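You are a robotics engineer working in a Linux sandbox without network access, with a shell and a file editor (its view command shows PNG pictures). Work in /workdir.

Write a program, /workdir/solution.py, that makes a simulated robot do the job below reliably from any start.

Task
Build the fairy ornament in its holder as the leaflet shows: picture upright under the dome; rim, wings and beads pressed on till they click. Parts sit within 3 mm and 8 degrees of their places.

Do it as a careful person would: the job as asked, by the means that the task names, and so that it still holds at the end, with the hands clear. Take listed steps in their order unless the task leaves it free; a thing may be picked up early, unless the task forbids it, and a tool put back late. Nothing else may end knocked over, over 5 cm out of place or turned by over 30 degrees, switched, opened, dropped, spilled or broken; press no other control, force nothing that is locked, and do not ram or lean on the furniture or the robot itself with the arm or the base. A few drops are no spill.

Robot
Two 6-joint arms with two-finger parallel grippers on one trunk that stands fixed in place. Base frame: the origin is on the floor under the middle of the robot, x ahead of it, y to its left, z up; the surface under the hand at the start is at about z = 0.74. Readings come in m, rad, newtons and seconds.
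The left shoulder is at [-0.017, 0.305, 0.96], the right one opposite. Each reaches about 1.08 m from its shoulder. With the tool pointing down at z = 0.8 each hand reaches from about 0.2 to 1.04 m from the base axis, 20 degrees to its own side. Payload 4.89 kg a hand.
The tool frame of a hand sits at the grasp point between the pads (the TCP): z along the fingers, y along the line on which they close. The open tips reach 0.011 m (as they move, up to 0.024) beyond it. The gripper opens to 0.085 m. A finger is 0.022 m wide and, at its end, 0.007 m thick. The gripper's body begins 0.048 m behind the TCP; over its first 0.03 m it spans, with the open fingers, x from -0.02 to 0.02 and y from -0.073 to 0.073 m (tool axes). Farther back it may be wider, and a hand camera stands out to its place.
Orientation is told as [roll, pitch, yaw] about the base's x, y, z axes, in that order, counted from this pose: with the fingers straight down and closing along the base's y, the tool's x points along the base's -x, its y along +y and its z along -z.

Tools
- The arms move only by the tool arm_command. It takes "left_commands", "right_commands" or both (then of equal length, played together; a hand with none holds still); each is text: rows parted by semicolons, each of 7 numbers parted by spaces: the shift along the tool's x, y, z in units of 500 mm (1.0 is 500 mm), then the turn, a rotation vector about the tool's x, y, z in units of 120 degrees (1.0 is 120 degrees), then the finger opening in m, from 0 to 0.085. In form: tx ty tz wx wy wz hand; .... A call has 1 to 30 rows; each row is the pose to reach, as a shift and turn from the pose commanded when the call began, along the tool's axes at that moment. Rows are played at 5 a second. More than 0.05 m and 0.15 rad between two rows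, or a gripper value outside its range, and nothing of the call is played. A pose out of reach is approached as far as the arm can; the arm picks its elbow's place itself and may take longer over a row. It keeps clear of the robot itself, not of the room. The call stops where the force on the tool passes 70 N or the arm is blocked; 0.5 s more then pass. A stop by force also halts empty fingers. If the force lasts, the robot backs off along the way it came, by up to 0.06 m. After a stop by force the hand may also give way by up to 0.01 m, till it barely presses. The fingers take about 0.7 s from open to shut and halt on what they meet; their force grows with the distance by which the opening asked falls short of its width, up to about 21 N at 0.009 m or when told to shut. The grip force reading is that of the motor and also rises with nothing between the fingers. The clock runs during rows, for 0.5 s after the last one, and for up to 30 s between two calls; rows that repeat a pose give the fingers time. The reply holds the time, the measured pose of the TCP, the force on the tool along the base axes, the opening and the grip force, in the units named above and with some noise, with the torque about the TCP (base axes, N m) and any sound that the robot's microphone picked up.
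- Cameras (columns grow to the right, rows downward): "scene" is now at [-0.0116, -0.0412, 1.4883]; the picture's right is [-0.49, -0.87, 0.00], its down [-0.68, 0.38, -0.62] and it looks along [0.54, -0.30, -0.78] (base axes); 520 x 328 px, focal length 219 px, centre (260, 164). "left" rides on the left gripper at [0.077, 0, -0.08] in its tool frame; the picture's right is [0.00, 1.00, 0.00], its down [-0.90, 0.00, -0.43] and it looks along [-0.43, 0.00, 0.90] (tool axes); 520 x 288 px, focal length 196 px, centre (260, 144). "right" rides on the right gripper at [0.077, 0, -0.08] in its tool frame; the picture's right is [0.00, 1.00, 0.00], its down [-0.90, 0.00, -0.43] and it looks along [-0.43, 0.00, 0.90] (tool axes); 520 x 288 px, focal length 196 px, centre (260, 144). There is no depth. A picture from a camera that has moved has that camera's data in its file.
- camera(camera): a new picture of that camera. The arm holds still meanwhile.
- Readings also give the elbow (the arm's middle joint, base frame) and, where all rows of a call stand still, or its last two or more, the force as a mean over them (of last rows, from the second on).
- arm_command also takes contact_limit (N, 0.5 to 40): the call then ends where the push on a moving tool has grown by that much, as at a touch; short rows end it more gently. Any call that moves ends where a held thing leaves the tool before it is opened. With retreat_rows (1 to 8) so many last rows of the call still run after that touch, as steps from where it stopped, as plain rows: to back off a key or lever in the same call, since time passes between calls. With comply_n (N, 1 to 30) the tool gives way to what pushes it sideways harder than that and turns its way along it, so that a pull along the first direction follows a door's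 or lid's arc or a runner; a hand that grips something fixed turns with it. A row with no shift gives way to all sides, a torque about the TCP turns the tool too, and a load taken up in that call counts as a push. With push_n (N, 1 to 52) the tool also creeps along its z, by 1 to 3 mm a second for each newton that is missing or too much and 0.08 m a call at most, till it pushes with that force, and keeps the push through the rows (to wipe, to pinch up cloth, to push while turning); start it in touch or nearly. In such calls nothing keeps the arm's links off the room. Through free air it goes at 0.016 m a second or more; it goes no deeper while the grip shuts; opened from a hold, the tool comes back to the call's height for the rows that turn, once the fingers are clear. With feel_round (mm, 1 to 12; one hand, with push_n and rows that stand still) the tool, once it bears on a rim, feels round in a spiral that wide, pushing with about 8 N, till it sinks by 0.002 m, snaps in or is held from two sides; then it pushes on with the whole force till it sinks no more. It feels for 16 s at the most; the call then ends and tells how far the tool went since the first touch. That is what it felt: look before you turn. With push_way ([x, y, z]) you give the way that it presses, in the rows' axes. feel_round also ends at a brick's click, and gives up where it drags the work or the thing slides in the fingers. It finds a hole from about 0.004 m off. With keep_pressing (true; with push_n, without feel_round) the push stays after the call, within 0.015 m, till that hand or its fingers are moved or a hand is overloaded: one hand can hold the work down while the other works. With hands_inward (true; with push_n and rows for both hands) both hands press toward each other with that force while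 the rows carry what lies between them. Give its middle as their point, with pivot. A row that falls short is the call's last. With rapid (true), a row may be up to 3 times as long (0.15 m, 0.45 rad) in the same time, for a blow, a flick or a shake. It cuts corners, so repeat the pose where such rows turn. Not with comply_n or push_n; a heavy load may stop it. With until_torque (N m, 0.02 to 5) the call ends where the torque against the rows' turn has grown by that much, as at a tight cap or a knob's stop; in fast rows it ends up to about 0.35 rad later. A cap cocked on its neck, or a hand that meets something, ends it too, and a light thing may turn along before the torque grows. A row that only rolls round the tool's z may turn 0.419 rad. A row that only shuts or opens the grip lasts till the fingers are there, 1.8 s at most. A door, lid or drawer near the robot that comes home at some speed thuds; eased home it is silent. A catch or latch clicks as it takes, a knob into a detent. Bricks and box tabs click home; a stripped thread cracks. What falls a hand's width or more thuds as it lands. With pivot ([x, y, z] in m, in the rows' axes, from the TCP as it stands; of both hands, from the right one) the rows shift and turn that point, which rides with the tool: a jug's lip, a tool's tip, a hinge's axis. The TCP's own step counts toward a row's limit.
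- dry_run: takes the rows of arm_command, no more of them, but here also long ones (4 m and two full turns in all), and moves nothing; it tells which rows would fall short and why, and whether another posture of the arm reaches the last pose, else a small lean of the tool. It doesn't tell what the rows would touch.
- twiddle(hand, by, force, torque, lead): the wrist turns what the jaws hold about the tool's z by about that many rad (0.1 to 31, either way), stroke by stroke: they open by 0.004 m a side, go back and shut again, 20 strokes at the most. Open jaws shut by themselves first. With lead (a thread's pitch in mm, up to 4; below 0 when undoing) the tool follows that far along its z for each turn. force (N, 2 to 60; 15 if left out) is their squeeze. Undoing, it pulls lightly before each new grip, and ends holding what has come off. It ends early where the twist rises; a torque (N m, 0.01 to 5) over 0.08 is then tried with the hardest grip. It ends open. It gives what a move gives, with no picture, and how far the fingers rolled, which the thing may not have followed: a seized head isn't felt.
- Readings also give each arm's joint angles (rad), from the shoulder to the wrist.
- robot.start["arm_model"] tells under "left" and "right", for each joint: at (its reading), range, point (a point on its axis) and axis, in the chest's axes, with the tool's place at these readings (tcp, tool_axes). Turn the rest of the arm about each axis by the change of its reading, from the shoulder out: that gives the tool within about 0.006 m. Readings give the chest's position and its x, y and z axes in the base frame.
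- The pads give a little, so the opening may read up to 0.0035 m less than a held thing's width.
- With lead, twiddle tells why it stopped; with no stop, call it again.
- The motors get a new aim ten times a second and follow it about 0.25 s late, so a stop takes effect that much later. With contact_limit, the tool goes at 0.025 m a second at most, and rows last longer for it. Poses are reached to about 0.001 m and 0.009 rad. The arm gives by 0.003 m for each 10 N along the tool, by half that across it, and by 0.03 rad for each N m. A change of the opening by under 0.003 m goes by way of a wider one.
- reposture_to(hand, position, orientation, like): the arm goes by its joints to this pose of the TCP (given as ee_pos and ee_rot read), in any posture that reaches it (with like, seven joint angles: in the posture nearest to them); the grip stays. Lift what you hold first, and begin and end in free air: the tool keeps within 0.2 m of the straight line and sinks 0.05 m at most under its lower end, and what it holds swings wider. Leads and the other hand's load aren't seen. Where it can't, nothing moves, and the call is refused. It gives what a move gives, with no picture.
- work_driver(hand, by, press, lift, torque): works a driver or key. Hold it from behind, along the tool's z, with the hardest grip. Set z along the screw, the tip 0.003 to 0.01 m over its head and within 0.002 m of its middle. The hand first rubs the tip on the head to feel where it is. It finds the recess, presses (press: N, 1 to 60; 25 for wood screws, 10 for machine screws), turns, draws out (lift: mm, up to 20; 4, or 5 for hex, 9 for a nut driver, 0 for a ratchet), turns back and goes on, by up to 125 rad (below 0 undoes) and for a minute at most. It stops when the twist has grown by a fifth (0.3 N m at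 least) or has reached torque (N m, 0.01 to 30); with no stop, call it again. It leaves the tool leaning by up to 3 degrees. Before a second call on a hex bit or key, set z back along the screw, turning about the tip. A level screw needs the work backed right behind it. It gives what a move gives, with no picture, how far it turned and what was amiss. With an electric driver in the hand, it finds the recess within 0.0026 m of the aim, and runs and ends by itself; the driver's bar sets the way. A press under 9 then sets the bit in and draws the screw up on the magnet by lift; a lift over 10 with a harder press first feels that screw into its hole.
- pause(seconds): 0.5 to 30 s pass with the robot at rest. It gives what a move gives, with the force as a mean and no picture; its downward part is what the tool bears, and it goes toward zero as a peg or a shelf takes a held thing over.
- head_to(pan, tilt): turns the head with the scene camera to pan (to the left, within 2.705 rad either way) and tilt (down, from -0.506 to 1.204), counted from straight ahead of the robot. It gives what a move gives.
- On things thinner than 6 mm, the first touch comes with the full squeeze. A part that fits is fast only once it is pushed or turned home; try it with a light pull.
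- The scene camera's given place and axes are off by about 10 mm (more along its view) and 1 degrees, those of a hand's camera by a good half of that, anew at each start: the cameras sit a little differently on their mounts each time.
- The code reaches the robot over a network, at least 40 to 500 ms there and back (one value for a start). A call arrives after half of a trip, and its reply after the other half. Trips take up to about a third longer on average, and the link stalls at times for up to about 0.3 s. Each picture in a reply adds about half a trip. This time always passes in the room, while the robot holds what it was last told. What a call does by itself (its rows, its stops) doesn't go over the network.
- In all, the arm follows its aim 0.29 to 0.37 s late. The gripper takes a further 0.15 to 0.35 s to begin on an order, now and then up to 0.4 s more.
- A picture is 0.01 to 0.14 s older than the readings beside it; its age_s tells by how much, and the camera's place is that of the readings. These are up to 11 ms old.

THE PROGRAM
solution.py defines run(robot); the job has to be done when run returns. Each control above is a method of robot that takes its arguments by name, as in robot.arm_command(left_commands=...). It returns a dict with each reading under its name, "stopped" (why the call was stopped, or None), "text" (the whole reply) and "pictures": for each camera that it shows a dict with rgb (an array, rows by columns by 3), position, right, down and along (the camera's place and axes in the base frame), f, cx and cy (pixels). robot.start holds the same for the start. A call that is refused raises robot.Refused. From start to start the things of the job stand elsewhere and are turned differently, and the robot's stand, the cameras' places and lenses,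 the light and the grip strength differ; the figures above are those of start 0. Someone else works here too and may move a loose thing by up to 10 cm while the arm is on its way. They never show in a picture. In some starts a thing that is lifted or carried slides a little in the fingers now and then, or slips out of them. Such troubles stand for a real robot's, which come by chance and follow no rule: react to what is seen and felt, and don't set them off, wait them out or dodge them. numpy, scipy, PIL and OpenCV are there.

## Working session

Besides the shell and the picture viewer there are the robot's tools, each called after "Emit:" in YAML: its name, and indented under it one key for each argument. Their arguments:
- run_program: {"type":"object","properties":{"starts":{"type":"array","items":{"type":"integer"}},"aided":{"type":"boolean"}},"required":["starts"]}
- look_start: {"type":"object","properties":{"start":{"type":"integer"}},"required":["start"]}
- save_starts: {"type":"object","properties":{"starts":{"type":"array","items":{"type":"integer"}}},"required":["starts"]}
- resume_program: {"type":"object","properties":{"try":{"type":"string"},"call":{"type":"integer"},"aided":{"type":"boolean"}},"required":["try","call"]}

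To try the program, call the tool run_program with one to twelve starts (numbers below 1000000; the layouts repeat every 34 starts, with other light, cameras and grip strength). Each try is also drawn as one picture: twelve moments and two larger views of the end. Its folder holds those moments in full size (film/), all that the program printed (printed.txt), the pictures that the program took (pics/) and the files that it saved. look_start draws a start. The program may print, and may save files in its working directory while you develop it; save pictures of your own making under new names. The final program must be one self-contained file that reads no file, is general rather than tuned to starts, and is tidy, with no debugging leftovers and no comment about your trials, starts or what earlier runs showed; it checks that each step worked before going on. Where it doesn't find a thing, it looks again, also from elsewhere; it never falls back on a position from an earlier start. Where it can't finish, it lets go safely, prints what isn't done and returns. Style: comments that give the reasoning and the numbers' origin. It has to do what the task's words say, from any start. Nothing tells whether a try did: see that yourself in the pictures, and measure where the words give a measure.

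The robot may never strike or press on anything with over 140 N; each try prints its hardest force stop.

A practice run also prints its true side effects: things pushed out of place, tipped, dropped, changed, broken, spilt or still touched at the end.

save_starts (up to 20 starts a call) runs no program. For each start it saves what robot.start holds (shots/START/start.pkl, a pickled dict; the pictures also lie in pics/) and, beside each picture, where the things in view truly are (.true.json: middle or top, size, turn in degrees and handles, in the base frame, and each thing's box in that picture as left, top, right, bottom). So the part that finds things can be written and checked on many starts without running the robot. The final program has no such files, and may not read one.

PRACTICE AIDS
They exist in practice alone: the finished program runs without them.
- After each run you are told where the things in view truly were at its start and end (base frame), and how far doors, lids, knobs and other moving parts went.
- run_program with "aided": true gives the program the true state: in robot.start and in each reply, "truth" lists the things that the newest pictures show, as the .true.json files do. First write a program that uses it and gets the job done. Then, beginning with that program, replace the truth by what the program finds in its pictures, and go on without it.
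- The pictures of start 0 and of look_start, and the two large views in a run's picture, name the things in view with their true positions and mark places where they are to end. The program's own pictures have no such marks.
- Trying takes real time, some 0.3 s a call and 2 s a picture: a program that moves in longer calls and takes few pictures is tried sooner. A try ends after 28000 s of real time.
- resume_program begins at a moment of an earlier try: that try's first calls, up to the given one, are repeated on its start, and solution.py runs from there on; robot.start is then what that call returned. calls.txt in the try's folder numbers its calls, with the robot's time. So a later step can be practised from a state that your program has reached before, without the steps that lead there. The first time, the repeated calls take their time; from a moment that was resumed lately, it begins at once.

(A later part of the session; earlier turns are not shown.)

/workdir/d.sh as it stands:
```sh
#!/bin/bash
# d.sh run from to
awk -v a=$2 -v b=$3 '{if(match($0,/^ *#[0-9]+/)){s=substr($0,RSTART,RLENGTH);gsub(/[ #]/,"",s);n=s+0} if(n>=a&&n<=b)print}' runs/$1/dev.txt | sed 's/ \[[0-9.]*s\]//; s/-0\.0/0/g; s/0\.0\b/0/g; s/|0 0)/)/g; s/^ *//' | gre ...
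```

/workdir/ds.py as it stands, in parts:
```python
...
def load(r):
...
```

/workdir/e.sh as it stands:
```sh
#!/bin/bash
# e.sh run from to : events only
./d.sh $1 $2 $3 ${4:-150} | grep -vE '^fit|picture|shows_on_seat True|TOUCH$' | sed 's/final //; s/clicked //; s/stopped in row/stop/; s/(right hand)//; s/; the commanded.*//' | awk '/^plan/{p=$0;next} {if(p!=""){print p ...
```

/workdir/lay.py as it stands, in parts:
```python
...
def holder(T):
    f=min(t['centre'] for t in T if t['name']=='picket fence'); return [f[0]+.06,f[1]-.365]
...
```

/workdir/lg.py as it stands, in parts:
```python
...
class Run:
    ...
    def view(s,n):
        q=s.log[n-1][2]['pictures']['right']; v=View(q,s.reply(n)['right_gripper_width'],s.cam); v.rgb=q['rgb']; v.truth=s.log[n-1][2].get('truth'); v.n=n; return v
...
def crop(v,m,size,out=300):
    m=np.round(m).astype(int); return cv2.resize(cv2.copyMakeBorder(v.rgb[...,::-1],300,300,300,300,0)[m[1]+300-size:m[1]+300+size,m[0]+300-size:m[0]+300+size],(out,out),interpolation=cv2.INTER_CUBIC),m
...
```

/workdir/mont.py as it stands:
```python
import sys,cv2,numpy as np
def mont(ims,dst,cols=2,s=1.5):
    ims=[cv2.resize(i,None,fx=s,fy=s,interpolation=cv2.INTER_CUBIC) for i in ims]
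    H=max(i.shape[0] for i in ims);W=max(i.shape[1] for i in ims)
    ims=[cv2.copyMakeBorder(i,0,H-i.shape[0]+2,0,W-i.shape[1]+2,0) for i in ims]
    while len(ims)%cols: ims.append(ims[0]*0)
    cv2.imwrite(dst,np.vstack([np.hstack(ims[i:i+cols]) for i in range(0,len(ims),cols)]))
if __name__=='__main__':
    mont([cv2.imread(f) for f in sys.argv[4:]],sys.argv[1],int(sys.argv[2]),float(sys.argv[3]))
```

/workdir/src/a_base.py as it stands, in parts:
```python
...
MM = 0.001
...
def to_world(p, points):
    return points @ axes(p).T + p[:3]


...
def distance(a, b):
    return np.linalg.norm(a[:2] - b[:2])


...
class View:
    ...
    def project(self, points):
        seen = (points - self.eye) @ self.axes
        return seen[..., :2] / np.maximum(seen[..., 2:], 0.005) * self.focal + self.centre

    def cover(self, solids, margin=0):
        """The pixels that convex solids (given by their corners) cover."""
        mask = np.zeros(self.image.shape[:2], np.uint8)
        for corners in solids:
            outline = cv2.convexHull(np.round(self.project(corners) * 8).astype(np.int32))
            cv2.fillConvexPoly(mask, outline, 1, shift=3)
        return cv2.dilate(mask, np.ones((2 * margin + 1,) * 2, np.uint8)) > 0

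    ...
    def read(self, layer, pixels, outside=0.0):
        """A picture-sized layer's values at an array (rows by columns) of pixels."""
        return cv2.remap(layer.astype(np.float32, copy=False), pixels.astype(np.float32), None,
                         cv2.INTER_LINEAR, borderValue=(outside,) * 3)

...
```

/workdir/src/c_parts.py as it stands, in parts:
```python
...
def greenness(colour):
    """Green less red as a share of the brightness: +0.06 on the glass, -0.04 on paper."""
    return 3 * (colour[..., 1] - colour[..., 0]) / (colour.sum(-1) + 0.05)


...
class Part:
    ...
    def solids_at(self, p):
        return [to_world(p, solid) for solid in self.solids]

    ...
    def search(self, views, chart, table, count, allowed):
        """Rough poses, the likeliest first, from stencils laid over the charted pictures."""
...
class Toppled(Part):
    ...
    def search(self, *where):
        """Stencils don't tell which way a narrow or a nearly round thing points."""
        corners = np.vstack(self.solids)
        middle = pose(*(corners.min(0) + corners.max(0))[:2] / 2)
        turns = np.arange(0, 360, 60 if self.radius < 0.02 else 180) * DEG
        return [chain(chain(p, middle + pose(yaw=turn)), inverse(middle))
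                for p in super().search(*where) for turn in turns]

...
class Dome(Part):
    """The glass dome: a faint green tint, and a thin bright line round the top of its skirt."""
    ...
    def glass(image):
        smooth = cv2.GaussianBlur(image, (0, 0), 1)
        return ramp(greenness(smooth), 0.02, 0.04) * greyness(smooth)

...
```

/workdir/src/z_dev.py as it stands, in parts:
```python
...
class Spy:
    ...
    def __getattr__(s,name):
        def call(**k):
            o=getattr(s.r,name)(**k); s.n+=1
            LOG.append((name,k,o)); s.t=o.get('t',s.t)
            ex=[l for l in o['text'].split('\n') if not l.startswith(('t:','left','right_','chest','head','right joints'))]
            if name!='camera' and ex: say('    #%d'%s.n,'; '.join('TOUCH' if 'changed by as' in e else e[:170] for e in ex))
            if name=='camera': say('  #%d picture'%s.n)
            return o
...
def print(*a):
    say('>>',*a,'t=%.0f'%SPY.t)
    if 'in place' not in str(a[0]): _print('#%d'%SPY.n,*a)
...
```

```bash
cd /workdir && sed -i "s/'right joints'))\]/'right joints','stops so far'))]/" src/z_dev.py && grep -n "stops so far" runs/015_start9/dev.txt | head -2; ./d.sh 015_start9 240 258 | grep -v 'stops so far' ; cat lg.py sf.py; ls runs
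```

```text
342:    #253 stops so far: 1, the hardest at 70 N; stopped in row 4 (right hand): the force on the tool passed its limit at 70 N (the readings are from after the stop); the commanded pose is now the measured one
343:    #254 stops so far: 1, the hardest at 70 N
#240 picture
fit purple wing n1 (646.2 -609.7 739.2|140) -> (645.4 -608.7 736.5|136.1|0.3 1.8) q0.97
fit purple wing T108 n1 (653.7 -572.2 739.2|70) -> (660.6 -569.4 731.9|60.5) q0.47
fit purple wing T108 n1 (653.6 -572.9 739.2|440) -> (660.6 -569.2 732.3|420.3) q0.46
#242 picture
fit purple wing n1 (646.9 -608.7 739.2|140) -> (647.3 -609.0 735.6|136.7|1.1 2.1) q0.94
fit purple wing T55 n1 (623.3 -610.8 739.2|350) -> (619.0 -607.6 748.7|350.1) q0.55
find purple wing T0 (647.3 -609.0 735.6|136.7|1.1 2.1) true tilt 0 z 746
plan pick (643.5 -608.4 765.0|-13.3|1.1 2.1) w16 final False put (674.2 -211.8 768.4|46.7)
#244 picture
fit purple wing n2 (647.3 -609.0 735.6|136.7|1.1 2.1) -> (644.8 -608.5 739.3|134.4|-2.5 1.0) q0.95
fit purple wing n2 (644.8 -608.5 739.2|134.4) -> (644.8 -608.7 739.2|136.6) q0.83
fit purple wing n1 (644.8 -608.7 739.2|136.6) -> (645.0 -608.8 739.2|136.8) q0.97
plan pick (644.8 -608.7 768.4|-28.4) w16 final False put (677.6 -208.2 768.4|61.6)
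>> the fingers didn't close on the purple wing t=552
from ds import *
class Run:
    def __init__(s,r):
        d=pickle.load(open(glob.glob('runs/'+r+'*')[-1]+'/log.pkl','rb')); s.d=d; s.log=d['log']; s.cam=Camera(); s.cam.mount,s.cam.bias,s.cam.white=d['mount'],d['bias'],d['white']; s.holder=d['holder']
        s.pics=[k+1 for k,l in enumerate(s.log) if l[0]=='camera']
    def reply(s,n):
        while 'right_gripper_width' not in s.log[n-1][2]: n-=1
        return s.log[n-1][2]
    def view(s,n):
        q=s.log[n-1][2]['pictures']['right']; v=View(q,s.reply(n)['right_gripper_width'],s.cam); v.rgb=q['rgb']; v.truth=s.log[n-1][2].get('truth'); v.n=n; return v
    def before(s,n): return max(k for k in s.pics if k<=n)
    def after(s,n): return min(k for k in s.pics if k>=n)
def crop(v,m,size,out=300):
    m=np.round(m).astype(int); return cv2.resize(cv2.copyMakeBorder(v.rgb[...,::-1],300,300,300,300,0)[m[1]+300-size:m[1]+300+size,m[0]+300-size:m[0]+300+size],(out,out),interpolation=cv2.INTER_CUBIC),m
def draw(part,v,p,size=None,out=300):
    P,u,n=part.outline(v,p); _,f,_,_=part.sightings(v,p,1.5); size=size or int(np.ptp(u,axis=0).max()*.6+10)
    im,m=crop(v,(u.min(0)+u.max(0))/2,size,out); k=out/2/size
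    for pts,c in((u,(0,0,255)),(f,(255,255,0))):
        for q in ((pts-m+size+.5)*k).astype(int):
            if (q>=0).all(): im[q[1]:q[1]+2,q[0]:q[0]+2]=c
    return im
PARTS={p.name:p for p in leaflet_steps()}
def form_of(f):
    p=PARTS[f[1]]
    if len(f)<7 or f[6] is None: return p
    return min(p.toppled(),key=lambda t:np.abs(t.solids[0]-f[6][0]).max())
from lg import *
# sf.py run n1 n2 ... : last fit drawn on each picture ; nF = full picture
R=Run(sys.argv[1]); ims=[]
for a in sys.argv[2:]:
    n=int(a.rstrip('F')); v=R.view(R.before(n)); F=[f for f in R.d['fits'] if f[0]==v.n]
    if a.endswith('F') or not F: im=cv2.resize(v.rgb[...,::-1],None,fx=300/288,fy=300/288)
    else:
        f=max(F[::-1],key=lambda f:f[5]); im=draw(form_of(f),v,f[3] if f[4] is None else chain(f[4],f[3]))
    im=im.copy(); cv2.putText(im,str(v.n),(3,15),0,.5,(255,255,255),1); ims.append(im)
rows=[[]]
for im in ims:
    if sum(i.shape[1] for i in rows[-1])+im.shape[1]>1500: rows.append([])
    rows[-1].append(im)
mont([np.hstack(r) for r in rows],'v/a.png',1,1)
003_start6
004_start0
005_start0
006_start0
007_start0
008_start1
008_start6
008_start7
009_start23
009_start31
009_start39
009_start49
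009_start52
009_start60
010_start9
011_start36
011_start41
011_start55
011_start57
011_start65
011_start86
012_start40
012_start48
012_start51
012_start55
012_start62
012_start65
012_start73
012_start99
013_start41
013_start9
014_start9
015_start40
015_start73
015_start9
```

```bash
cd /workdir && grep -h "find " runs/015_start*/dev.txt | grep -E "T(108|55|90|100)" | cut -c1-120; sed -n 245,256p runs/015_start9/calls.txt | cut -c1-330
```

```text
   find green wing T108 (673.9 -471.9 739.7|142.6|-0.0 -0.0) true tilt 167 z 743 [6.2s]
   find green wing T108 (571.8 -531.4 739.7|413.3|-0.0 -0.0) true tilt 167 z 743 [3.5s]
   find pink wing T55 (705.2 -279.7 739.2|215.4|0.0 -0.0) true tilt 89 z 748 [4.5s]
   find upper tail bead T90 (546.2 -454.1 739.2|251.9|0.0 -0.0) true tilt 90 z 747 [7.4s]
   find upper tail bead T90 (546.2 -454.3 739.2|610.4|-0.0 -0.0) true tilt 90 z 747 [7.3s]
   find upper tail bead T90 (546.3 -454.2 739.2|249.9|0.0 -0.0) true tilt 90 z 747 [6.9s]
   find upper tail bead T90 (546.1 -454.2 739.2|250.2|-0.0 -0.0) true tilt 90 z 747 [7.5s]
   find upper tail bead T90 (546.2 -454.2 739.2|250.1|-0.0 -0.0) true tilt 90 z 747 [6.8s]
   find upper tail bead T90 (546.1 -454.3 739.2|250.9|0.0 -0.0) true tilt 90 z 747 [7.6s]
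   find upper tail bead T90 (546.1 -454.2 739.2|249.9|-0.0 -0.0) true tilt 90 z 747 [7.1s]
   find upper tail bead T90 (546.2 -454.3 739.2|251.5|0.0 -0.0) true tilt 90 z 747 [6.9s]
   find upper tail bead T90 (546.2 -454.3 739.2|249.7|0.0 -0.0) true tilt 90 z 747 [6.6s]
   find upper tail bead T90 (546.2 -454.3 739.2|250.5|0.0 -0.0) true tilt 90 z 747 [6.1s]
245 528.0 s arm_command
246 530.1 s arm_command
247 531.7 s arm_command
248 533.4 s arm_command
249 535.3 s arm_command
250 537.4 s arm_command
251 540.3 s arm_command
252 542.5 s arm_command
253 543.8 s arm_command
254 546.3 s arm_command
255 547.6 s arm_command
256 549.7 s arm_command
```

```bash
cd /workdir && cat > calls.py <<'EOF'
from lg import *
np.set_printoptions(suppress=True,precision=1,linewidth=200)
R=Run(sys.argv[1])
for n in range(int(sys.argv[2]),int(sys.argv[3])+1):
    name,k,o=R.log[n-1]
    if name=='camera': print(n,'camera'); continue
    rows=k.get('right_commands','').split(';')
    print(n,len(rows),np.array(rows[-1].split(),float)*[500,500,500,120,120,120,1000],{a:b for a,b in k.items() if a!='right_commands'},'pos',np.array(o['right_ee_pos'])*1000,'F',o['right_wrist_force'],'w %.1f'%(o['right_gripper_width']*1000),(o['stopped'] or '')[:60])
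EOF
python3 calls.py 015_start9 245 256; grep -n "T108 (" runs/015_start*/dev.txt | grep find | cut -c1-100
```

```text
245 3 [-1.2  0.  -3.5  0.3 -2.3 15.2 24.8] {} pos [ 553.4 -594.8  804. ] F [-0.3, -0.1, -0.4] w 24.8 
246 6 [-0.   0.  19.   0.   0.   0.  24.8] {'contact_limit': 4} pos [ 553.4 -594.5  785.8] F [-0.8, -0.1, 0.3] w 24.8 
247 4 [-87.2  31.    1.4   0.    0.    0.   24.8] {} pos [ 562.2 -686.3  783.9] F [0.8, -0.4, -0.5] w 24.8 
248 4 [-35.8 107.5  -0.5   0.    0.    0.   24.8] {} pos [ 658.1 -746.6  786.5] F [-0.5, 0.7, -0.2] w 24.8 
249 5 [ 77.3 114.9   2.1   0.    0.    0.   24.8] {} pos [ 787.9 -700.2  784.7] F [0.0, 0.0, -0.4] w 24.8 
250 6 [169.3  12.4   0.3   0.    0.    0.   24.8] {} pos [ 840.4 -539.1  783.9] F [-0.3, -0.3, 0.5] w 25.4 
251 10 [-0.   0.  16.   0.   0.   0.  24.8] {'contact_limit': 4} pos [ 839.8 -538.   766. ] F [0.0, -1.1, 0.2] w 25.4 
252 7 [ 137.8 -155.    -2.4    0.     0.     0.    24.8] {} pos [ 721.8 -368.5  768.4] F [-0.3, -1.2, -0.8] w 25.4 
253 8 [ -46.6 -247.9   -0.     0.     0.     0.    24.8] {} pos [ 686.7 -366.   772.2] F [0.4, -0.7, 3.8] w 30.4 stopped in row 4 (right hand): the force on the tool passed 
254 8 [-245.8   16.3    3.4    0.     0.     0.    24.8] {} pos [ 641.5 -609.5  766.4] F [-0.3, 0.8, 2.4] w 25.0 
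255 2 [ 1.5  3.1 -2.   0.   0.   0.  24.8] {} pos [ 645.9 -609.5  767.4] F [0.4, -0.5, -0.4] w 25.0 
256 3 [0. 0. 0. 0. 0. 0. 0.] {} pos [ 645.9 -609.5  767.5] F [-0.4, -0.3, -0.5] w 0.0 
runs/015_start73/dev.txt:397:   find green wing T108 (673.9 -471.9 739.7|142.6|-0.0 -0.0) true tilt 
runs/015_start73/dev.txt:432:   find green wing T108 (571.8 -531.4 739.7|413.3|-0.0 -0.0) true tilt 
```

```bash
cd /workdir && python3 calls.py 015_start9 222 244 | cut -c1-200; ./e.sh 015_start9 215 240 | grep -v 'stops so far'; ./e.sh 015_start73 1 999 | grep -A22 "find green wing T108" | head -60
```

```text
222 2 [-0.3 -0.5  0.   0.   0.   0.   0. ] {} pos [ 627.9 -326.4  798.7] F [-0.1, -0.9, -0.3] w 15.1 
223 15 [-0.   0.1 13.   0.   0.   0.   0. ] {'contact_limit': 4} pos [ 627.9 -327.5  789.4] F [0.4, -1.2, -0.6] w 15.1 stopped in row 13 (right hand): the force on the tool change
224 3 [ 0.   0.   0.   0.   0.   0.  22.1] {} pos [ 627.4 -326.   790.3] F [0.1, 0.4, 0.3] w 22.3 
225 7 [  0.2  -0.1 -35.    0.    0.    0.   22.1] {} pos [ 628.3 -326.5  824.8] F [-0.7, -1.1, -0.4] w 22.3 
226 camera
227 16 [-261.7  149.5   -1.4    0.2   -0.3 -104.4   85. ] {} pos [ 706.7 -617.5  824.7] F [0.1, -0.4, 0.2] w 85.6 
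228 camera
229 16 [41.   6.3 23.1 -0.1  0.1 98.6 24.8] {} pos [ 665.2 -611.8  801.9] F [0.7, 0.4, 0.6] w 25.0 
230 camera
231 4 [-5.9 -0.7 -2.3 -0.  -0.2 30.3 24.8] {} pos [ 664.3 -617.5  804.2] F [0.0, -0.1, 0.1] w 25.0 
232 6 [ 0.  -0.  19.   0.   0.   0.  24.8] {'contact_limit': 4} pos [ 663.5 -617.9  785.1] F [0.2, 0.0, -0.1] w 25.0 
233 2 [ 1.2  1.   0.7  0.   0.   0.  24.8] {} pos [ 665.1 -617.6  785.1] F [0.2, -0.7, 0.7] w 25.0 
234 10 [ 0.  -0.  16.   0.   0.   0.  24.8] {'contact_limit': 4} pos [ 665.2 -616.9  769.2] F [0.1, -0.1, 0.5] w 25.0 
235 3 [0. 0. 0. 0. 0. 0. 0.] {} pos [ 665.2 -616.9  769.3] F [-0.8, 0.3, 0.8] w 15.3 
236 3 [ -0.   0. -35.   0.   0.   0.   0.] {} pos [ 665.9 -617.3  803.7] F [0.2, -0.4, 0.3] w 15.3 
237 19 [  76.3  -89.6  -22.1   -0.    -0.  -132.6   16.3] {} pos [ 656.3 -566.7  825.8] F [0.2, 0.0, -0.8] w 0.0 stopped in row 12 (right hand): the held thing left the tool
238 4 [0. 0. 0. 0. 0. 0. 0.] {} pos [ 656.7 -567.7  826.3] F [-0.4, -0.1, 0.4] w 0.0 
239 5 [-47.6 -69.2   0.6  -0.   -0.    3.7  85. ] {} pos [ 605.  -634.5  826.6] F [-0.1, 0.3, 0.5] w 85.3 
240 camera
241 4 [ 11.3 -41.    0.    0.    0.    0.   85. ] {} pos [ 562.8 -633.1  826.7] F [0.8, 0.6, -1.1] w 85.3 
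242 camera
243 5 [41.9  0.3 24.2 -0.9  2.2 13.3 24.8] {} pos [ 552.9 -593.6  800.3] F [0.3, -0.2, 0.5] w 24.8 
244 camera
lower high 0 True w 15.1 off [-0.3 -0.4]
>> the pink wing is in place t=472
find purple wing T0 (665.9 -616.7 736.9|126.4|0.2 0) true tilt 0 z 746
plan pick (665.0 -617.6 768.4|-128.9) w16 True put (627.9 -412.7 789.4|105.0)
pick held (0.7 0 -30.1|-105.1) w 15.3
#237 stop 12 : the held thing left the tool
FORCED DROP
>> the purple wing slipped out of the fingers t=502
find green wing T108 (673.9 -471.9 739.7|142.6) true tilt 167 z 743
plan pick (673.9 -472.0 764.8|-37.3) w24 False put (567.8 -532.0 764.8|-127.3)
pick held (-0.8 0 -25.8|-180.2|0 0.3) w 24.0
lower high -0.8 True w 24.0 off [ 2.  -0.4]
find green wing T108 (571.8 -531.4 739.7|413.3) true tilt 167 z 743
plan pick (567.3 -537.4 766.3|53.3|32.1 -23.9) w24 False put (478.6 -76.8 764.6|80|-67.0 11.8)
pick held (-11.3 0 -24.7|-0.2|0 39.9) w 23.7
lower high -3.8 True w 23.7 off [ 0.5 -1. ]
find green wing T0 (488.6 -60 741.2|4.6|-0.3 -0.8) true tilt 0 z 746
plan pick (489.2 -60.1 768.9|64.7) w16 True put (688.6 -410.5 789.9|60)
pick held (-0.4 0 -29.6|-60.1|-0.2 -0.1) w 15.1
lower high 5.0 False w 15.1 off [0.  0.2]
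#335 the right tool went since the first touch: [0.0001, 0.0006, 0008]; heard: snap; stop 3 : it sank and bears again, or is hel
>> the green wing is in place t=681
find top bead T0 (585.6 -655.2 739.7|2.9) true tilt 0 z 747
plan pick (585.7 -655.3 767.7|-5.4) w15 True put (757.2 -370 788.7|0)
pick held (-0.4 0 -27.7|0.2|-0.1 -0.2) w 15.2
FORCED DROP
>> the top bead slipped out of the fingers t=720
find top bead T0 (684.1 -487.2 739.7|1.4) true tilt 0 z 747
plan pick (684.3 -487.3 767.7|-1.5) w15 True put (757.2 -370 788.7|0)
pick held (-0.4 0 -27.3|-0.2|0.2 -0.1) w 14.9
FORCED DROP
>> the top bead slipped out of the fingers t=791
find top bead T0 (813.9 -568.8 739.7|-1.6) true tilt 0 z 747
plan pick (814.0 -568.9 767.7|-31.2) w15 True put (757.2 -370 788.7|0)
pick held (-0.5 0 -28.9|-0.2) w 14.7
```

```bash
cd /workdir && ./d.sh 015_start40 55 112 | grep -v 'stops so far' | cut -c1-150 | head -60; python3 - <<'EOF'
from lg import *
R=Run('015_start40')
ims=[]
for n in R.pics:
    if 50<n<112:
        v=R.view(n); T=[t for t in v.truth if 'dome' in t['name']]
        if T:
            t=T[0]; m=v.project(np.array(t['centre'])); 
            im,_=crop(v,m,70,300); im=im.copy(); cv2.putText(im,'%d t%d'%(n,t['tilt']),(3,15),0,.5,(255,255,255),1); ims.append(im); print(n,t['centre'],t['tilt'],t.get('size'))
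mont(ims,'v/a.png',5,1)
EOF
```

```text
#56 picture
fit dome n2 (649.2 -100 743.7|80.9|4.5 11.7) -> (649.1 -99.9 744.0|80|3.5 12.1) q1.00
fit dome n2 (648.9 -100 744.5|78.4|2.9 12.7) -> (649.1 -99.9 744.0|80|3.5 12.1) q1.00
fit dome n2 (646.7 -99.9 751.2|100.1|17.2 16.4) -> (649.1 -99.9 744.0|80.2|3.6 12.2) q1.00
fit dome n2 (649.2 -100 743.7|80.9|4.5 11.7) -> (649.1 -99.9 744.0|80|3.5 12.1) q1.00
fit dome n1 (649.1 -99.9 744.0|80|3.5 12.1) -> (649.0 -99.8 744.0|80.3|3.5 12.1) q0.99
find dome T0 (649.1 -99.9 744.0|80|3.5 12.1) true tilt 12 z 750
plan pick (653.5 -101.2 764.6|-10|3.5 12.1) w54 final False put (463.7 -92.1 760.9|-10)
#58 picture
fit dome n3 (649.1 -99.9 744.0|80|3.5 12.1) -> (649.1 -99.9 744.5|80.4|4.0 12.4) q0.99
fit dome n1 (649.1 -99.9 744.5|80.4|4.0 12.4) -> (649.3 -100 744.5|80.3|4.0 12.4) q1.00
plan pick (653.6 -101.4 765.1|-9.6|4.0 12.4) w54 final False put (463.7 -92.1 760.9|-9.6)
pick held (-0.5 0 -21.2|-270|-0.2 -0.1) w 54.2
FORCED DROP
>> the dome slipped out of the fingers t=147
#68 picture
#70 picture
#72 picture
#74 picture
#76 picture
#78 picture
#80 picture
#82 picture
#84 picture
#86 picture
#88 picture
fit dome n1 (691.2 -102.6 739.7|90) -> (690.3 -103.0 740.1|93.8|-1.1 -0.5) q1.00
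fit dome n1 (688.2 -102.6 746.7|100) -> (688.9 -102.8 744.1|104.4|10.1 5.7) q1.00
fit dome n1 (688.2 -101.1 754.7|80) -> (686.1 -103.6 752.5|71.9|-17.1 12.9) q1.00
#90 picture
fit dome n2 (690.3 -103.0 740.1|93.8|-1.1 -0.5) -> (690.2 -103.1 740.4|94.6|-0.2 -0.4) q0.98
fit dome n2 (690.2 -103.1 739.7|94.6) -> (690.3 -103.1 739.7|94.9) q0.99
fit dome n2 (688.9 -102.8 744.1|104.4|10.1 5.7) -> (690.2 -103.1 740.4|94.6|0 -0.3) q0.98
fit dome n2 (690.2 -103.1 739.7|94.6) -> (690.3 -103.1 739.7|94.9) q0.98
fit dome n2 (686.1 -103.6 752.5|71.9|-17.1 12.9) -> (690.2 -103.1 740.4|94.5|-0.5 -0.3) q0.98
fit dome n2 (690.2 -103.1 739.7|94.5) -> (690.3 -103.1 739.7|94.8) q0.98
fit dome n2 (690.3 -103.0 740.1|93.8|-1.1 -0.5) -> (690.2 -103.1 740.4|94.6|-0.2 -0.4) q0.98
fit dome n2 (690.2 -103.1 739.7|94.6) -> (690.3 -103.1 739.7|94.9) q0.99
fit dome n1 (690.3 -103.1 739.7|94.9) -> (690.1 -103.4 739.7|94.7) q0.97
find dome T0 (690.3 -103.1 739.7|94.9) true tilt 180 z 746
plan pick (690.3 -103.1 763.0|94.9) w42 final True put (659.7 -320.1 790|0)
#93 picture
fit dome n3 (690.3 -103.1 739.7|94.9) -> (690.2 -103.0 740.6|94.7|0 -0.2) q0.98
fit dome n3 (690.2 -103.0 739.7|94.7) -> (690.2 -102.9 739.7|94.4) q0.98
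fit dome n1 (690.2 -102.9 739.7|94.4) -> (690.1 -102.5 739.7|94.5) q0.98
plan pick (690.2 -102.9 763.0|94.4) w42 final True put (659.7 -320.1 790|0)
pick held (0.9 0 -23.7|-0.1|-0.1 -0.1) w 41.9
#101 picture
fit dome n1 (0.9 0 -23.7|-0.1|-0.1 -0.1) -> (1.1 -0.2 -23.7|-0.7|-0.1 -0.1) q0.65
fit dome n1 (0.9 0 -23.7|-0.1|-0.1 -0.1) -> (0.6 -0.1 -22.9|0.3|-0.2 -0.1) q0.58
#108 TOUCH
lower high 0.7 clicked False w 41.9 off [0.9 0.7]
#111 picture
fit dome n1 (659.7 -320.1 766.7|0) -> (660.9 -319.3 766.7|0.3|0 -0.1) q0.86
shows_on_seat True
>> the dome is in place t=233
52 [0.651, -0.1, 0.75] 12 [0.042, 0.054, 0.012]
54 [0.651, -0.1, 0.75] 12 [0.042, 0.054, 0.012]
56 [0.651, -0.1, 0.75] 12 [0.042, 0.054, 0.012]
58 [0.651, -0.1, 0.75] 12 [0.042, 0.054, 0.012]
68 [0.69, -0.103, 0.746] 180 [0.042, 0.054, 0.012]
70 [0.69, -0.103, 0.746] 180 [0.042, 0.054, 0.012]
72 [0.69, -0.103, 0.746] 180 [0.042, 0.054, 0.012]
74 [0.69, -0.103, 0.746] 180 [0.042, 0.054, 0.012]
76 [0.69, -0.103, 0.746] 180 [0.042, 0.054, 0.012]
78 [0.69, -0.103, 0.746] 180 [0.042, 0.054, 0.012]
80 [0.69, -0.103, 0.746] 180 [0.042, 0.054, 0.012]
82 [0.69, -0.103, 0.746] 180 [0.042, 0.054, 0.012]
84 [0.69, -0.103, 0.746] 180 [0.042, 0.054, 0.012]
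86 [0.69, -0.103, 0.746] 180 [0.042, 0.054, 0.012]
88 [0.69, -0.103, 0.746] 180 [0.042, 0.054, 0.012]
90 [0.69, -0.103, 0.746] 180 [0.042, 0.054, 0.012]
93 [0.69, -0.103, 0.746] 180 [0.042, 0.054, 0.012]
101 [0.659, -0.32, 0.808] 180 [0.042, 0.054, 0.012]
111 [0.66, -0.319, 0.773] 180 [0.042, 0.054, 0.012]
```

View /workdir/v/a.png

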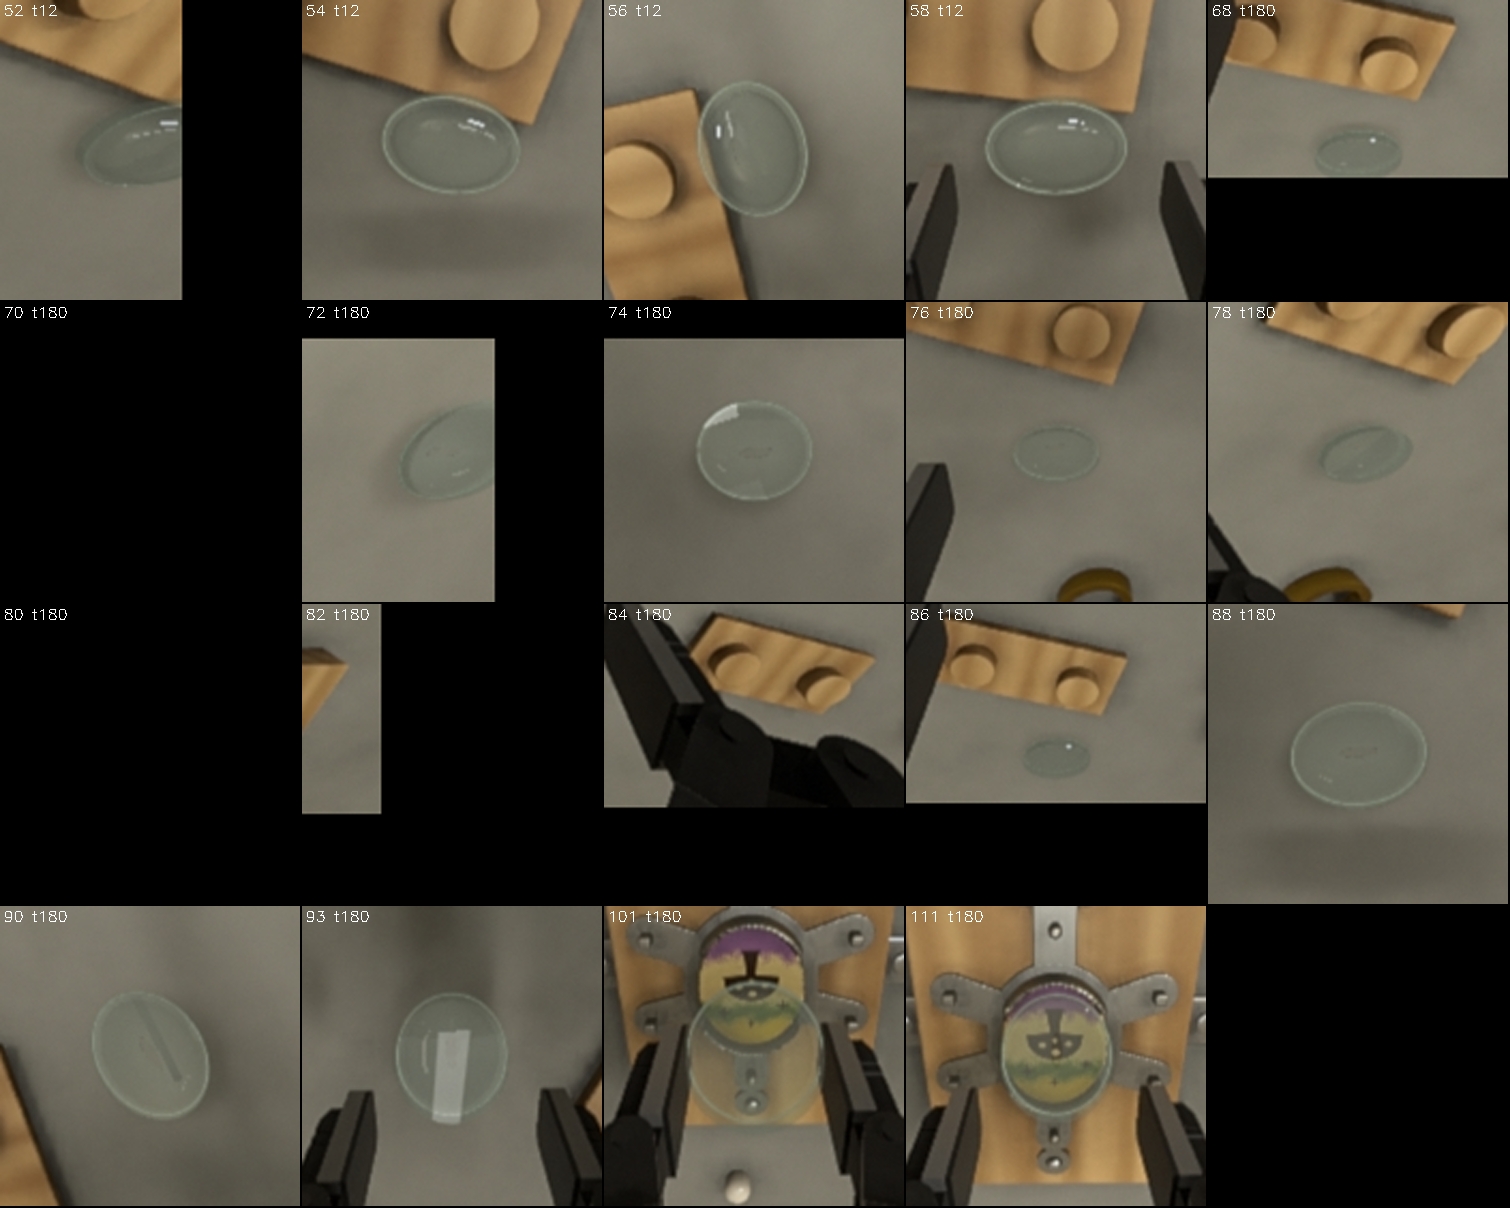

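```bash
cd /workdir && cat ds.py | head -20; grep -c . runs/*/dev.txt | wc -l; for r in runs/00[89]* runs/01[012]*; do echo -n "$(basename $r): "; grep -h '>>' $r/dev.txt | grep -v 'in place' | cut -c4-60 | tr '\n' ';' | cut -c1-260; echo; done
```

```text
import pickle,time,glob,sys
from mont import mont
SRC=''.join(open(f).read() for f in sorted(glob.glob('src/[a-e]_*.py')))
exec(SRC)
np.set_printoptions(suppress=True,precision=2,linewidth=170)
RUNS=sorted(glob.glob('runs/00[89]_*'))
import os
def load(r):
    L=pickle.load(open(r+'/log.pkl','rb')); cam=Camera(); V=[View(q,q['read']['right_gripper_width'],cam) for q in L]
    cam.bias=np.median([v.place-q['read']['right_ee_pos'] for v,q in zip(V,L)],0)
    for v,q in zip(V,L): v.tag=q['tag']; v.truth=q['truth']; v.rgb=q['rgb']
    if os.path.exists(r+'/cal.npy'): x=np.load(r+'/cal.npy'); cam.mount=x[:6]; h=x[6:]
    else:
        H=[t for q in L for t in q['truth'] if t['name']=='ornament back'][0]['centre']
        U=[v for v in V if v.tag=='holder']; h,m=calibrate(U,pose(H[0],H[1],.758))
        h,m=calibrate(U+[v for v in V if v.tag=='survey' and abs(v.eye[0]-H[0])<.2],h); np.save(r+'/cal.npy',np.r_[cam.mount,h])
    for v in V: v.clear=v.beside_fingers()
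    return V,h
BOSS={'pink wing':(-16.1,-23.4),'purple wing':(-16.1,23.4),'yellow wing':(13,-15.2),'green wing':(13,15.2)}
def truth(views):
21
008_start1: 
008_start6: 
008_start7: 
009_start23: 
009_start31: 
009_start39: 
009_start49: 
009_start52: 
009_start60: 
010_start9: 
011_start36: 
011_start41: 
011_start55: the purple wing didn't go home t=388;the purple wing didn't go home t=434;the purple wing didn't go home t=477;the purple wing didn't go home t=516;the purple wing didn't go home t=558;the fingers didn't close on the purple wing t=595;the purple wing didn't go

011_start57: 
011_start65: the fingers didn't close on the dome t=140;giving up on the dome t=268;not done: dome, rim, pink wing, purple wing, yellow wing,;

011_start86: the pink wing slipped out of the fingers t=255;the pink wing slipped out of the fingers t=275;the purple wing slipped out of the fingers t=381;

012_start40: the pink wing slipped out of the fingers t=221;the fingers didn't close on the pink wing t=246;the fingers didn't close on the pink wing t=270;the fingers didn't close on the pink wing t=294;the fingers didn't close on the pink wing t=317;the fingers didn't cl

012_start48: 
012_start51: the dome isn't where it was a moment ago t=118;

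012_start55: the fingers didn't close on the top bead t=521;

012_start62: the top bead slipped out of the fingers t=405;

012_start65: the pink wing slipped out of the fingers t=335;the purple wing slipped out of the fingers t=412;

012_start73: the hand has no room at the rim t=158;the hand has no room at the rim t=178;the hand has no room at the rim t=198;the hand has no room at the rim t=218;the hand has no room at the rim t=238;the hand has no room at the rim t=259;the hand has no room at the rim 

012_start99: grep: runs/008_start1/dev.txt: No such file or directory
grep: runs/008_start6/dev.txt: No such file or directory
grep: runs/008_start7/dev.txt: No such file or directory
grep: runs/009_start23/dev.txt: No such file or directory
grep: runs/009_start31/dev.txt: No such file or directory
grep: runs/009_start39/dev.txt: No such file or directory
grep: runs/009_start49/dev.txt: No such file or directory
grep: runs/009_start52/dev.txt: No such file or directory
grep: runs/009_start60/dev.txt: No such file or directory
```

```bash
cd /workdir && cat > t30.py <<'EOF'
from lg import *
import os
D=Dome()
def cres(v,p):
    up=D.solids_at(p); fl=[to_world(p,s*(1,1,-1)+(0,0,12*MM)) for s in D.solids]
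    a,b=v.cover(up),v.cover(fl)
    g=greenness(cv2.GaussianBlur(v.image,(0,0),.7)); 
    A,B=a&~b&v.clear,b&~a&v.clear
    inner=a&b&v.clear; out=v.cover(up+fl,6)&~v.cover(up+fl,2)&v.clear
    gl=D.glass(v.image)
    return A.sum(),B.sum(),[np.median(g[m])*100 if m.sum() else np.nan for m in(A,B,inner,out)],[gl[m].mean() if m.sum() else np.nan for m in(A,B)]
for r in sorted(os.listdir('runs')):
    if r<'009' or not os.path.exists('runs/%s/log.pkl'%r): continue
    R=Run(r); F=[f for f in R.d.get('fits',[]) if f[1]=='dome' and f[4] is None and f[5]>.8 and distance(f[3],R.holder)>.02]
    last={f[0]:f for f in F}
    if not last: continue
    ns=sorted(last); out=[]
    for n in ns:
        if n not in R.pics: continue
        p=last[min([m for m in ns if m>=n and m-n<8][-1:])][3]
        a,b,g,gl=cres(R.view(n),p); out.append('%d[%d] %.1f/%.1f %.2f/%.2f'%(n,a,g[0],g[1],*gl))
    print(r,' | '.join(out[:6]))
EOF
python3 t30.py
```

```text
Traceback (most recent call last):
  File "/workdir/t30.py", line 14, in <module>
    R=Run(r); F=[f for f in R.d.get('fits',[]) if f[1]=='dome' and f[4] is None and f[5]>.8 and distance(f[3],R.holder)>.02]
  File "/workdir/lg.py", line 4, in __init__
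    d=pickle.load(open(glob.glob('runs/'+r+'*')[-1]+'/log.pkl','rb')); s.d=d; s.log=d['log']; s.cam=Camera(); s.cam.mount,s.cam.bias,s.cam.white=d['mount'],d['bias'],d['white']; s.holder=d['holder']
                                                                                    ~^^^^^^^
TypeError: list indices must be integers or slices, not str
```

```bash
cd /workdir && sed -i "s/r<'009'/r<'010'/" t30.py && python3 t30.py 2>&1 | cut -c1-200
```

```text
011_start36 60[53] 4.3/1.8 0.87/0.29 | 62[122] 3.3/1.1 0.57/0.27
011_start41 54[245] 3.7/1.4 0.59/0.22 | 56[80] 3.9/-0.6 0.81/0.24 | 58[255] 1.8/0.4 0.40/0.17 | 73[62] 4.0/2.7 0.87/0.49 | 75[147] 4.2/1.6 0.80/0.36
011_start55 54[129] 2.6/1.5 0.43/0.22 | 57[9] 3.8/3.2 0.86/0.56 | 60[184] 3.3/1.0 0.60/0.23 | 76[39] 4.0/1.8 0.89/0.31 | 78[99] 3.2/1.7 0.58/0.32
011_start57 59[66] -22.1/0.9 0.24/0.14 | 61[134] 3.3/-1.2 0.57/0.07
011_start65 54[115] 1.9/1.3 0.40/0.20
011_start86 56[54] 4.7/2.2 0.98/0.38 | 58[148] 3.5/1.4 0.57/0.28
012_start40 58[129] 3.3/2.7 0.60/0.48 | 60[67] 5.2/2.2 0.99/0.38 | 62[23] 5.8/2.8 1.00/0.48 | 64[127] 3.9/2.2 0.67/0.40
012_start48 59[8] 5.0/3.3 1.00/0.59 | 62[25] 5.6/2.8 1.00/0.53 | 64[280] 4.1/1.1 0.73/0.29 | 82[33] 4.9/2.5 0.99/0.41 | 84[28] 4.0/2.8 0.82/0.48 | 86[130] 4.3/1.8 0.85/0.39
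012_start51 56[18] 4.7/0.9 0.99/0.24 | 58[10] 3.9/1.9 0.90/0.33 | 83[14] 4.9/1.3 0.99/0.27 | 85[9] 3.3/2.3 0.56/0.40 | 88[126] 3.1/0.9 0.58/0.20
012_start55 54[8] 5.5/2.3 1.00/0.41 | 57[44] 2.9/3.1 0.52/0.58 | 60[194] 3.1/1.0 0.58/0.25 | 76[11] 5.2/2.1 1.00/0.33 | 78[18] 4.2/2.4 0.83/0.36 | 80[104] 3.1/1.4 0.54/0.26
012_start62 55[19] 5.1/2.3 0.90/0.43 | 57[14] 4.0/3.3 0.87/0.57 | 60[136] 3.6/1.7 0.67/0.37
012_start65 54[10] 3.3/2.9 0.47/0.50 | 56[138] 3.3/1.3 0.57/0.28 | 59[371] 2.0/0.8 0.42/0.03 | 61[491] 4.0/0.5 0.59/0.06 | 75[31] 3.7/2.0 0.78/0.29 | 77[27] 3.3/2.0 0.58/0.19
012_start73 54[55] 4.1/2.2 0.84/0.38 | 56[31] 4.8/2.3 0.94/0.37 | 58[152] 2.7/1.2 0.48/0.23
012_start99 58[174] 4.1/1.5 0.68/0.24 | 60[8] 5.1/2.7 0.98/0.50 | 63[414] 1.9/1.1 0.41/0.04 | 82[18] 6.1/1.7 1.00/0.33 | 84[20] 4.4/2.0 0.97/0.32 | 87[136] 3.5/0.7 0.70/0.21
013_start41 401[49] 4.9/2.0 0.98/0.38 | 404[17] 4.2/2.7 0.66/0.49 | 407[130] 4.2/0.3 0.79/0.25
013_start9 421[20] 5.6/3.3 1.00/0.63 | 423[12] 5.7/2.4 1.00/0.43 | 426[113] 4.3/1.9 0.84/0.37 | 441[22] 4.9/2.3 0.99/0.38 | 443[26] 4.2/1.9 0.91/0.28 | 445[111] 3.8/1.0 0.72/0.29
014_start9 80[8] 5.8/2.9 1.00/0.54 | 82[26] 3.6/2.6 0.79/0.49 | 84[117] 4.0/1.0 0.77/0.25
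015_start40 54[164] -3.1/1.4 0.28/0.25 | 56[63] 3.3/2.3 0.48/0.41 | 58[206] -6.0/0.8 0.26/0.28 | 88[48] 3.2/5.3 0.60/0.89 | 90[30] 2.3/5.0 0.28/0.94 | 93[127] 3.2/5.6 0.54/0.92
015_start73 58[44] 4.8/1.7 0.98/0.27 | 60[41] 3.9/1.3 0.86/0.17 | 63[164] 3.0/1.1 0.48/0.24
015_start9 54[14] 5.6/3.3 1.00/0.64 | 56[11] 4.3/3.5 0.88/0.61 | 59[119] 4.3/1.4 0.84/0.33
```

```bash
cd /workdir && cat > slips.py <<'EOF'
from lg import *
import os,re
for r in sorted(os.listdir('runs')):
    if r<sys.argv[1] or not os.path.exists('runs/%s/log.pkl'%r) or not os.path.exists('runs/%s/dev.txt'%r): continue
    txt=open('runs/%s/dev.txt'%r).read()
    if 'FORCED' in txt or 'slipped' not in txt: continue
    R=Run(r); last=None
    for n,(name,k,o) in enumerate(R.log,1):
        if name!='arm_command' or 'right_commands' not in k: continue
        rows=k['right_commands'].split(';'); op=float(rows[-1].split()[-1]); w=o['right_gripper_width']
        if op==0 and w>.008 and last is None: last=(n,o['t'],np.array(o['right_ee_pos']),w)
        elif last and op==0 and w<.008:
            p=np.array(o['right_ee_pos']); print(r,'#%d'%n,'w%.0f'%(last[3]*1000),'calls since grip',n-last[0],'dt %.1f'%(o['t']-last[1]),'moved',((p-last[2])*1000).round(),'to holder',((p-R.holder[:3])*1000).round(),(o['stopped'] or '')[:18],len(rows)); last=None
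        elif op>0: last=None
EOF
python3 slips.py 010
```

```text
011_start86 #132 w15 calls since grip 2 dt 2.5 moved [ 2.  1. 52.] to holder [-162.   48.   63.] stopped in row 3 ( 17
011_start86 #142 w16 calls since grip 2 dt 4.6 moved [166.   4.  54.] to holder [17. 43. 66.] stopped in row 13  13
011_start86 #193 w15 calls since grip 2 dt 6.2 moved [ 74. 372.  56.] to holder [ 19. -41.  69.] stopped in row 20  20
012_start40 #110 w15 calls since grip 2 dt 4.0 moved [-3. 43. 55.] to holder [  28. -103.   66.] stopped in row 9 ( 22
012_start62 #213 w16 calls since grip 2 dt 4.7 moved [170. 346.  58.] to holder [46. -2. 67.] stopped in row 13  14
012_start65 #138 w15 calls since grip 2 dt 4.0 moved [  -5. -173.   58.] to holder [19. 92. 69.] stopped in row 8 ( 9
012_start65 #173 w15 calls since grip 1 dt 1.6 moved [ 0. -0. 35.] to holder [ 102. -277.   46.]  3
013_start9 #69 w15 calls since grip 2 dt 5.9 moved [  -7. -344.   58.] to holder [-168. -392.   67.] stopped in row 12  12
013_start9 #419 w55 calls since grip 1 dt 2.1 moved [ 1. -0. 35.] to holder [ 60. 248.  41.] stopped in row 3 ( 3
013_start9 #548 w42 calls since grip 1 dt 1.6 moved [ 1. -0. 29.] to holder [  55. -218.   36.] stopped in row 3 ( 3
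014_start9 #233 w15 calls since grip 2 dt 5.9 moved [164. 224.  61.] to holder [ -35. -172.   69.] stopped in row 19  20
014_start9 #274 w15 calls since grip 9 dt 23.8 moved [ 99. 161.  37.] to holder [ -27. -192.   48.] stopped in row 9 ( 9
```

```bash
cd /workdir && python3 - <<'EOF'
import glob,re,collections
S=collections.defaultdict(list)
for f in sorted(glob.glob('runs/01[2-5]*/dev.txt')):
    q=[];pics=[]
    for l in open(f):
        if 'picture' in l: pics.append([])
        m=re.search(r'fit (.*?) (T\d+ )?n1 .* q([\d.]+)',l)
        if m and pics: pics[-1].append(float(m.group(3)))
        m=re.match(r'\s*(plan) ',l)
        if re.match(r'\s*pick held',l) or '>>' in l: pics=[]; first=True
        if m and first and pics:
            first=False
            c=[max(p) for p in pics if p]
            S[name.split()[-1]].append(c[-1] if c else 0)
        m=re.search(r'fit (.*?) (T\d+ )?n\d',l)
        if m: name=m.group(1)
        if 'note_parts' in l: first=True; pics=[]
for k,v in S.items(): print(k,len(v),sorted(v)[:14],'median',sorted(v)[len(v)//2])
EOF
./d.sh 015_start9 296 332 | grep -vE 'stops so far|picture' | cut -c1-130 | tail -22
```

```text
oval 21 [0.66, 0.69, 0.8, 0.84, 0.85, 0.85, 0.87, 0.87, 0.88, 0.88, 0.88, 0.89, 0.89, 0.89] median 0.88
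dome 23 [0.92, 0.94, 0.97, 0.97, 0.97, 0.97, 0.98, 0.98, 0.98, 0.98, 0.99, 0.99, 0.99, 0.99] median 0.99
rim 39 [0.75, 0.84, 0.9, 0.92, 0.93, 0.94, 0.94, 0.95, 0.95, 0.95, 0.95, 0.96, 0.96, 0.96] median 0.99
wing 90 [0.51, 0.52, 0.54, 0.55, 0.63, 0.64, 0.65, 0.66, 0.66, 0.66, 0.66, 0.66, 0.75, 0.84] median 0.98
bead 55 [0.81, 0.83, 0.91, 0.94, 0.95, 0.96, 0.96, 0.96, 0.96, 0.96, 0.98, 1.0, 1.0, 1.0] median 1.0
fit yellow wing n1 (428.5 -606.0 739.2|135.0) -> (428.6 -605.5 739.2|135.1) q0.98
plan pick (428.5 -606.0 768.4|60) w16 final True put (588.4 -329.7 789.4|-75.0)
pick held (0 0 -29.1|-285.2|-0.2 0.1) w 15.6
FORCED DROP
>> the yellow wing slipped out of the fingers t=658
fit yellow wing n1 (522.9 -401.3 739.2|200) -> (523.1 -403.1 738.5|202.2|6.9 -3.9) q0.41
fit yellow wing T108 n1 (534.9 -411.8 739.2|140) -> (526.3 -407.8 739.3|152.6) q0.41
fit yellow wing T108 n1 (547.2 -419.6 739.2|320) -> (542.6 -420.6 733.2|308.3) q0.48
fit yellow wing T108 n1 (551.4 -422.3 739.2|310) -> (542.7 -420.7 733.5|308.0) q0.47
fit yellow wing n1 (688.6 -22.2 739.2|320) -> (687.2 -22.0 738.0|314.9|-6.7 16.3) q0.47
fit yellow wing n1 (696.1 16.8 739.2|140) -> (690.7 14.4 741.3|155.3|10.2 24.9) q0.55
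fit yellow wing T55 n1 (697.6 -7.2 739.2|180) -> (696.3 -11.7 740.4|171.6) q0.44
fit yellow wing n1 (698.2 35.4 739.2|140) -> (694.6 33.4 738.2|156.1|17.4 16.4) q0.63
fit yellow wing n1 (690.7 0.9 739.2|320) -> (689.5 4.3 737.0|312.6|-3.4 18.8) q0.60
fit yellow wing T108 n1 (692.2 26.4 739.2|80) -> (697.5 30 736.2|64.4) q0.45
fit yellow wing T108 n1 (691.6 11.9 739.2|260) -> (690 4.7 735.5|247.8) q0.44
fit yellow wing T108 n1 (690.7 6.9 739.2|250) -> (689.8 4.6 735.7|247.6) q0.45
find yellow wing T0 (694.6 33.4 738.2|156.1|17.4 16.4) None
plan pick (703.5 24.1 766.7|-39.3|7.4 4.0) w16 final False put (625.8 -162.3 770.5|-38.9|-10 -12.5)
fit yellow wing n2 (694.6 33.4 738.2|156.1|17.4 16.4) -> (693.1 33.2 742.0|161.1|24.1 24.6) q0.42
>> the yellow wing isn't where it was a moment ago t=710
fit yellow wing n1 (666.1 63.4 739.2|240) -> (666.8 65.4 738.7|245.3|-32.8 29.2) q0.46
```

```bash
cd /workdir && ls shots | wc -l && python3 - <<'EOF'
import json,glob,collections,numpy as np
S=collections.defaultdict(list)
for d in glob.glob('shots/*'):
    T={}
    for f in glob.glob(d+'/pics/*.true.json')+glob.glob(d+'/*.true.json'):
        j=json.load(open(f)); j=j if isinstance(j,list) else j.get('things',j)
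        for t in j:
            c=t.get('centre') or t.get('middle') or t.get('top')
            T[t['name'],tuple(c)]=c
    H=[c for (n,_),c in T.items() if n=='ornament back']
    if not H: continue
    for (n,_),c in T.items(): S[n].append(np.array(c)-[H[0][0],H[0][1],0])
for n,v in S.items(): v=np.array(v); print('%-28s'%n,len(v),v.min(0).round(3),v.max(0).round(3))
EOF
```

```text
34
dusted clay oval             11 [-0.157  0.102  0.761] [0.002 0.2   0.761]
glass dome                   9 [-0.132  0.063  0.746] [0.151 0.322 0.761]
brass rim                    11 [-0.224 -0.019  0.747] [0.145 0.267 0.747]
purple wing                  11 [-0.176 -0.386  0.746] [0.092 0.098 0.746]
pink wing                    11 [-0.19  -0.106  0.746] [0.147 0.291 0.746]
green wing                   11 [-0.248 -0.37   0.746] [0.16  0.1   0.746]
yellow wing                  11 [-0.155 -0.282  0.746] [ 0.149 -0.051  0.746]
pearl bead                   29 [-0.182 -0.346  0.747] [0.16  0.149 0.747]
ornament back                11 [0.    0.    0.764] [0.    0.    0.764]
picket fence                 18 [-0.059  0.365  0.757] [0.001 0.365 0.757]
drying rest                  8 [-0.168  0.139  0.749] [0.    0.237 0.749]
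window wall                  16 [-0.057  0.465  0.771] [0.013 0.465 0.771]
signpost                     4 [0.075 0.386 0.765] [0.075 0.386 0.765]
plain wall                   3 [-0.057  0.56   0.771] [0.013 0.56  0.771]
```

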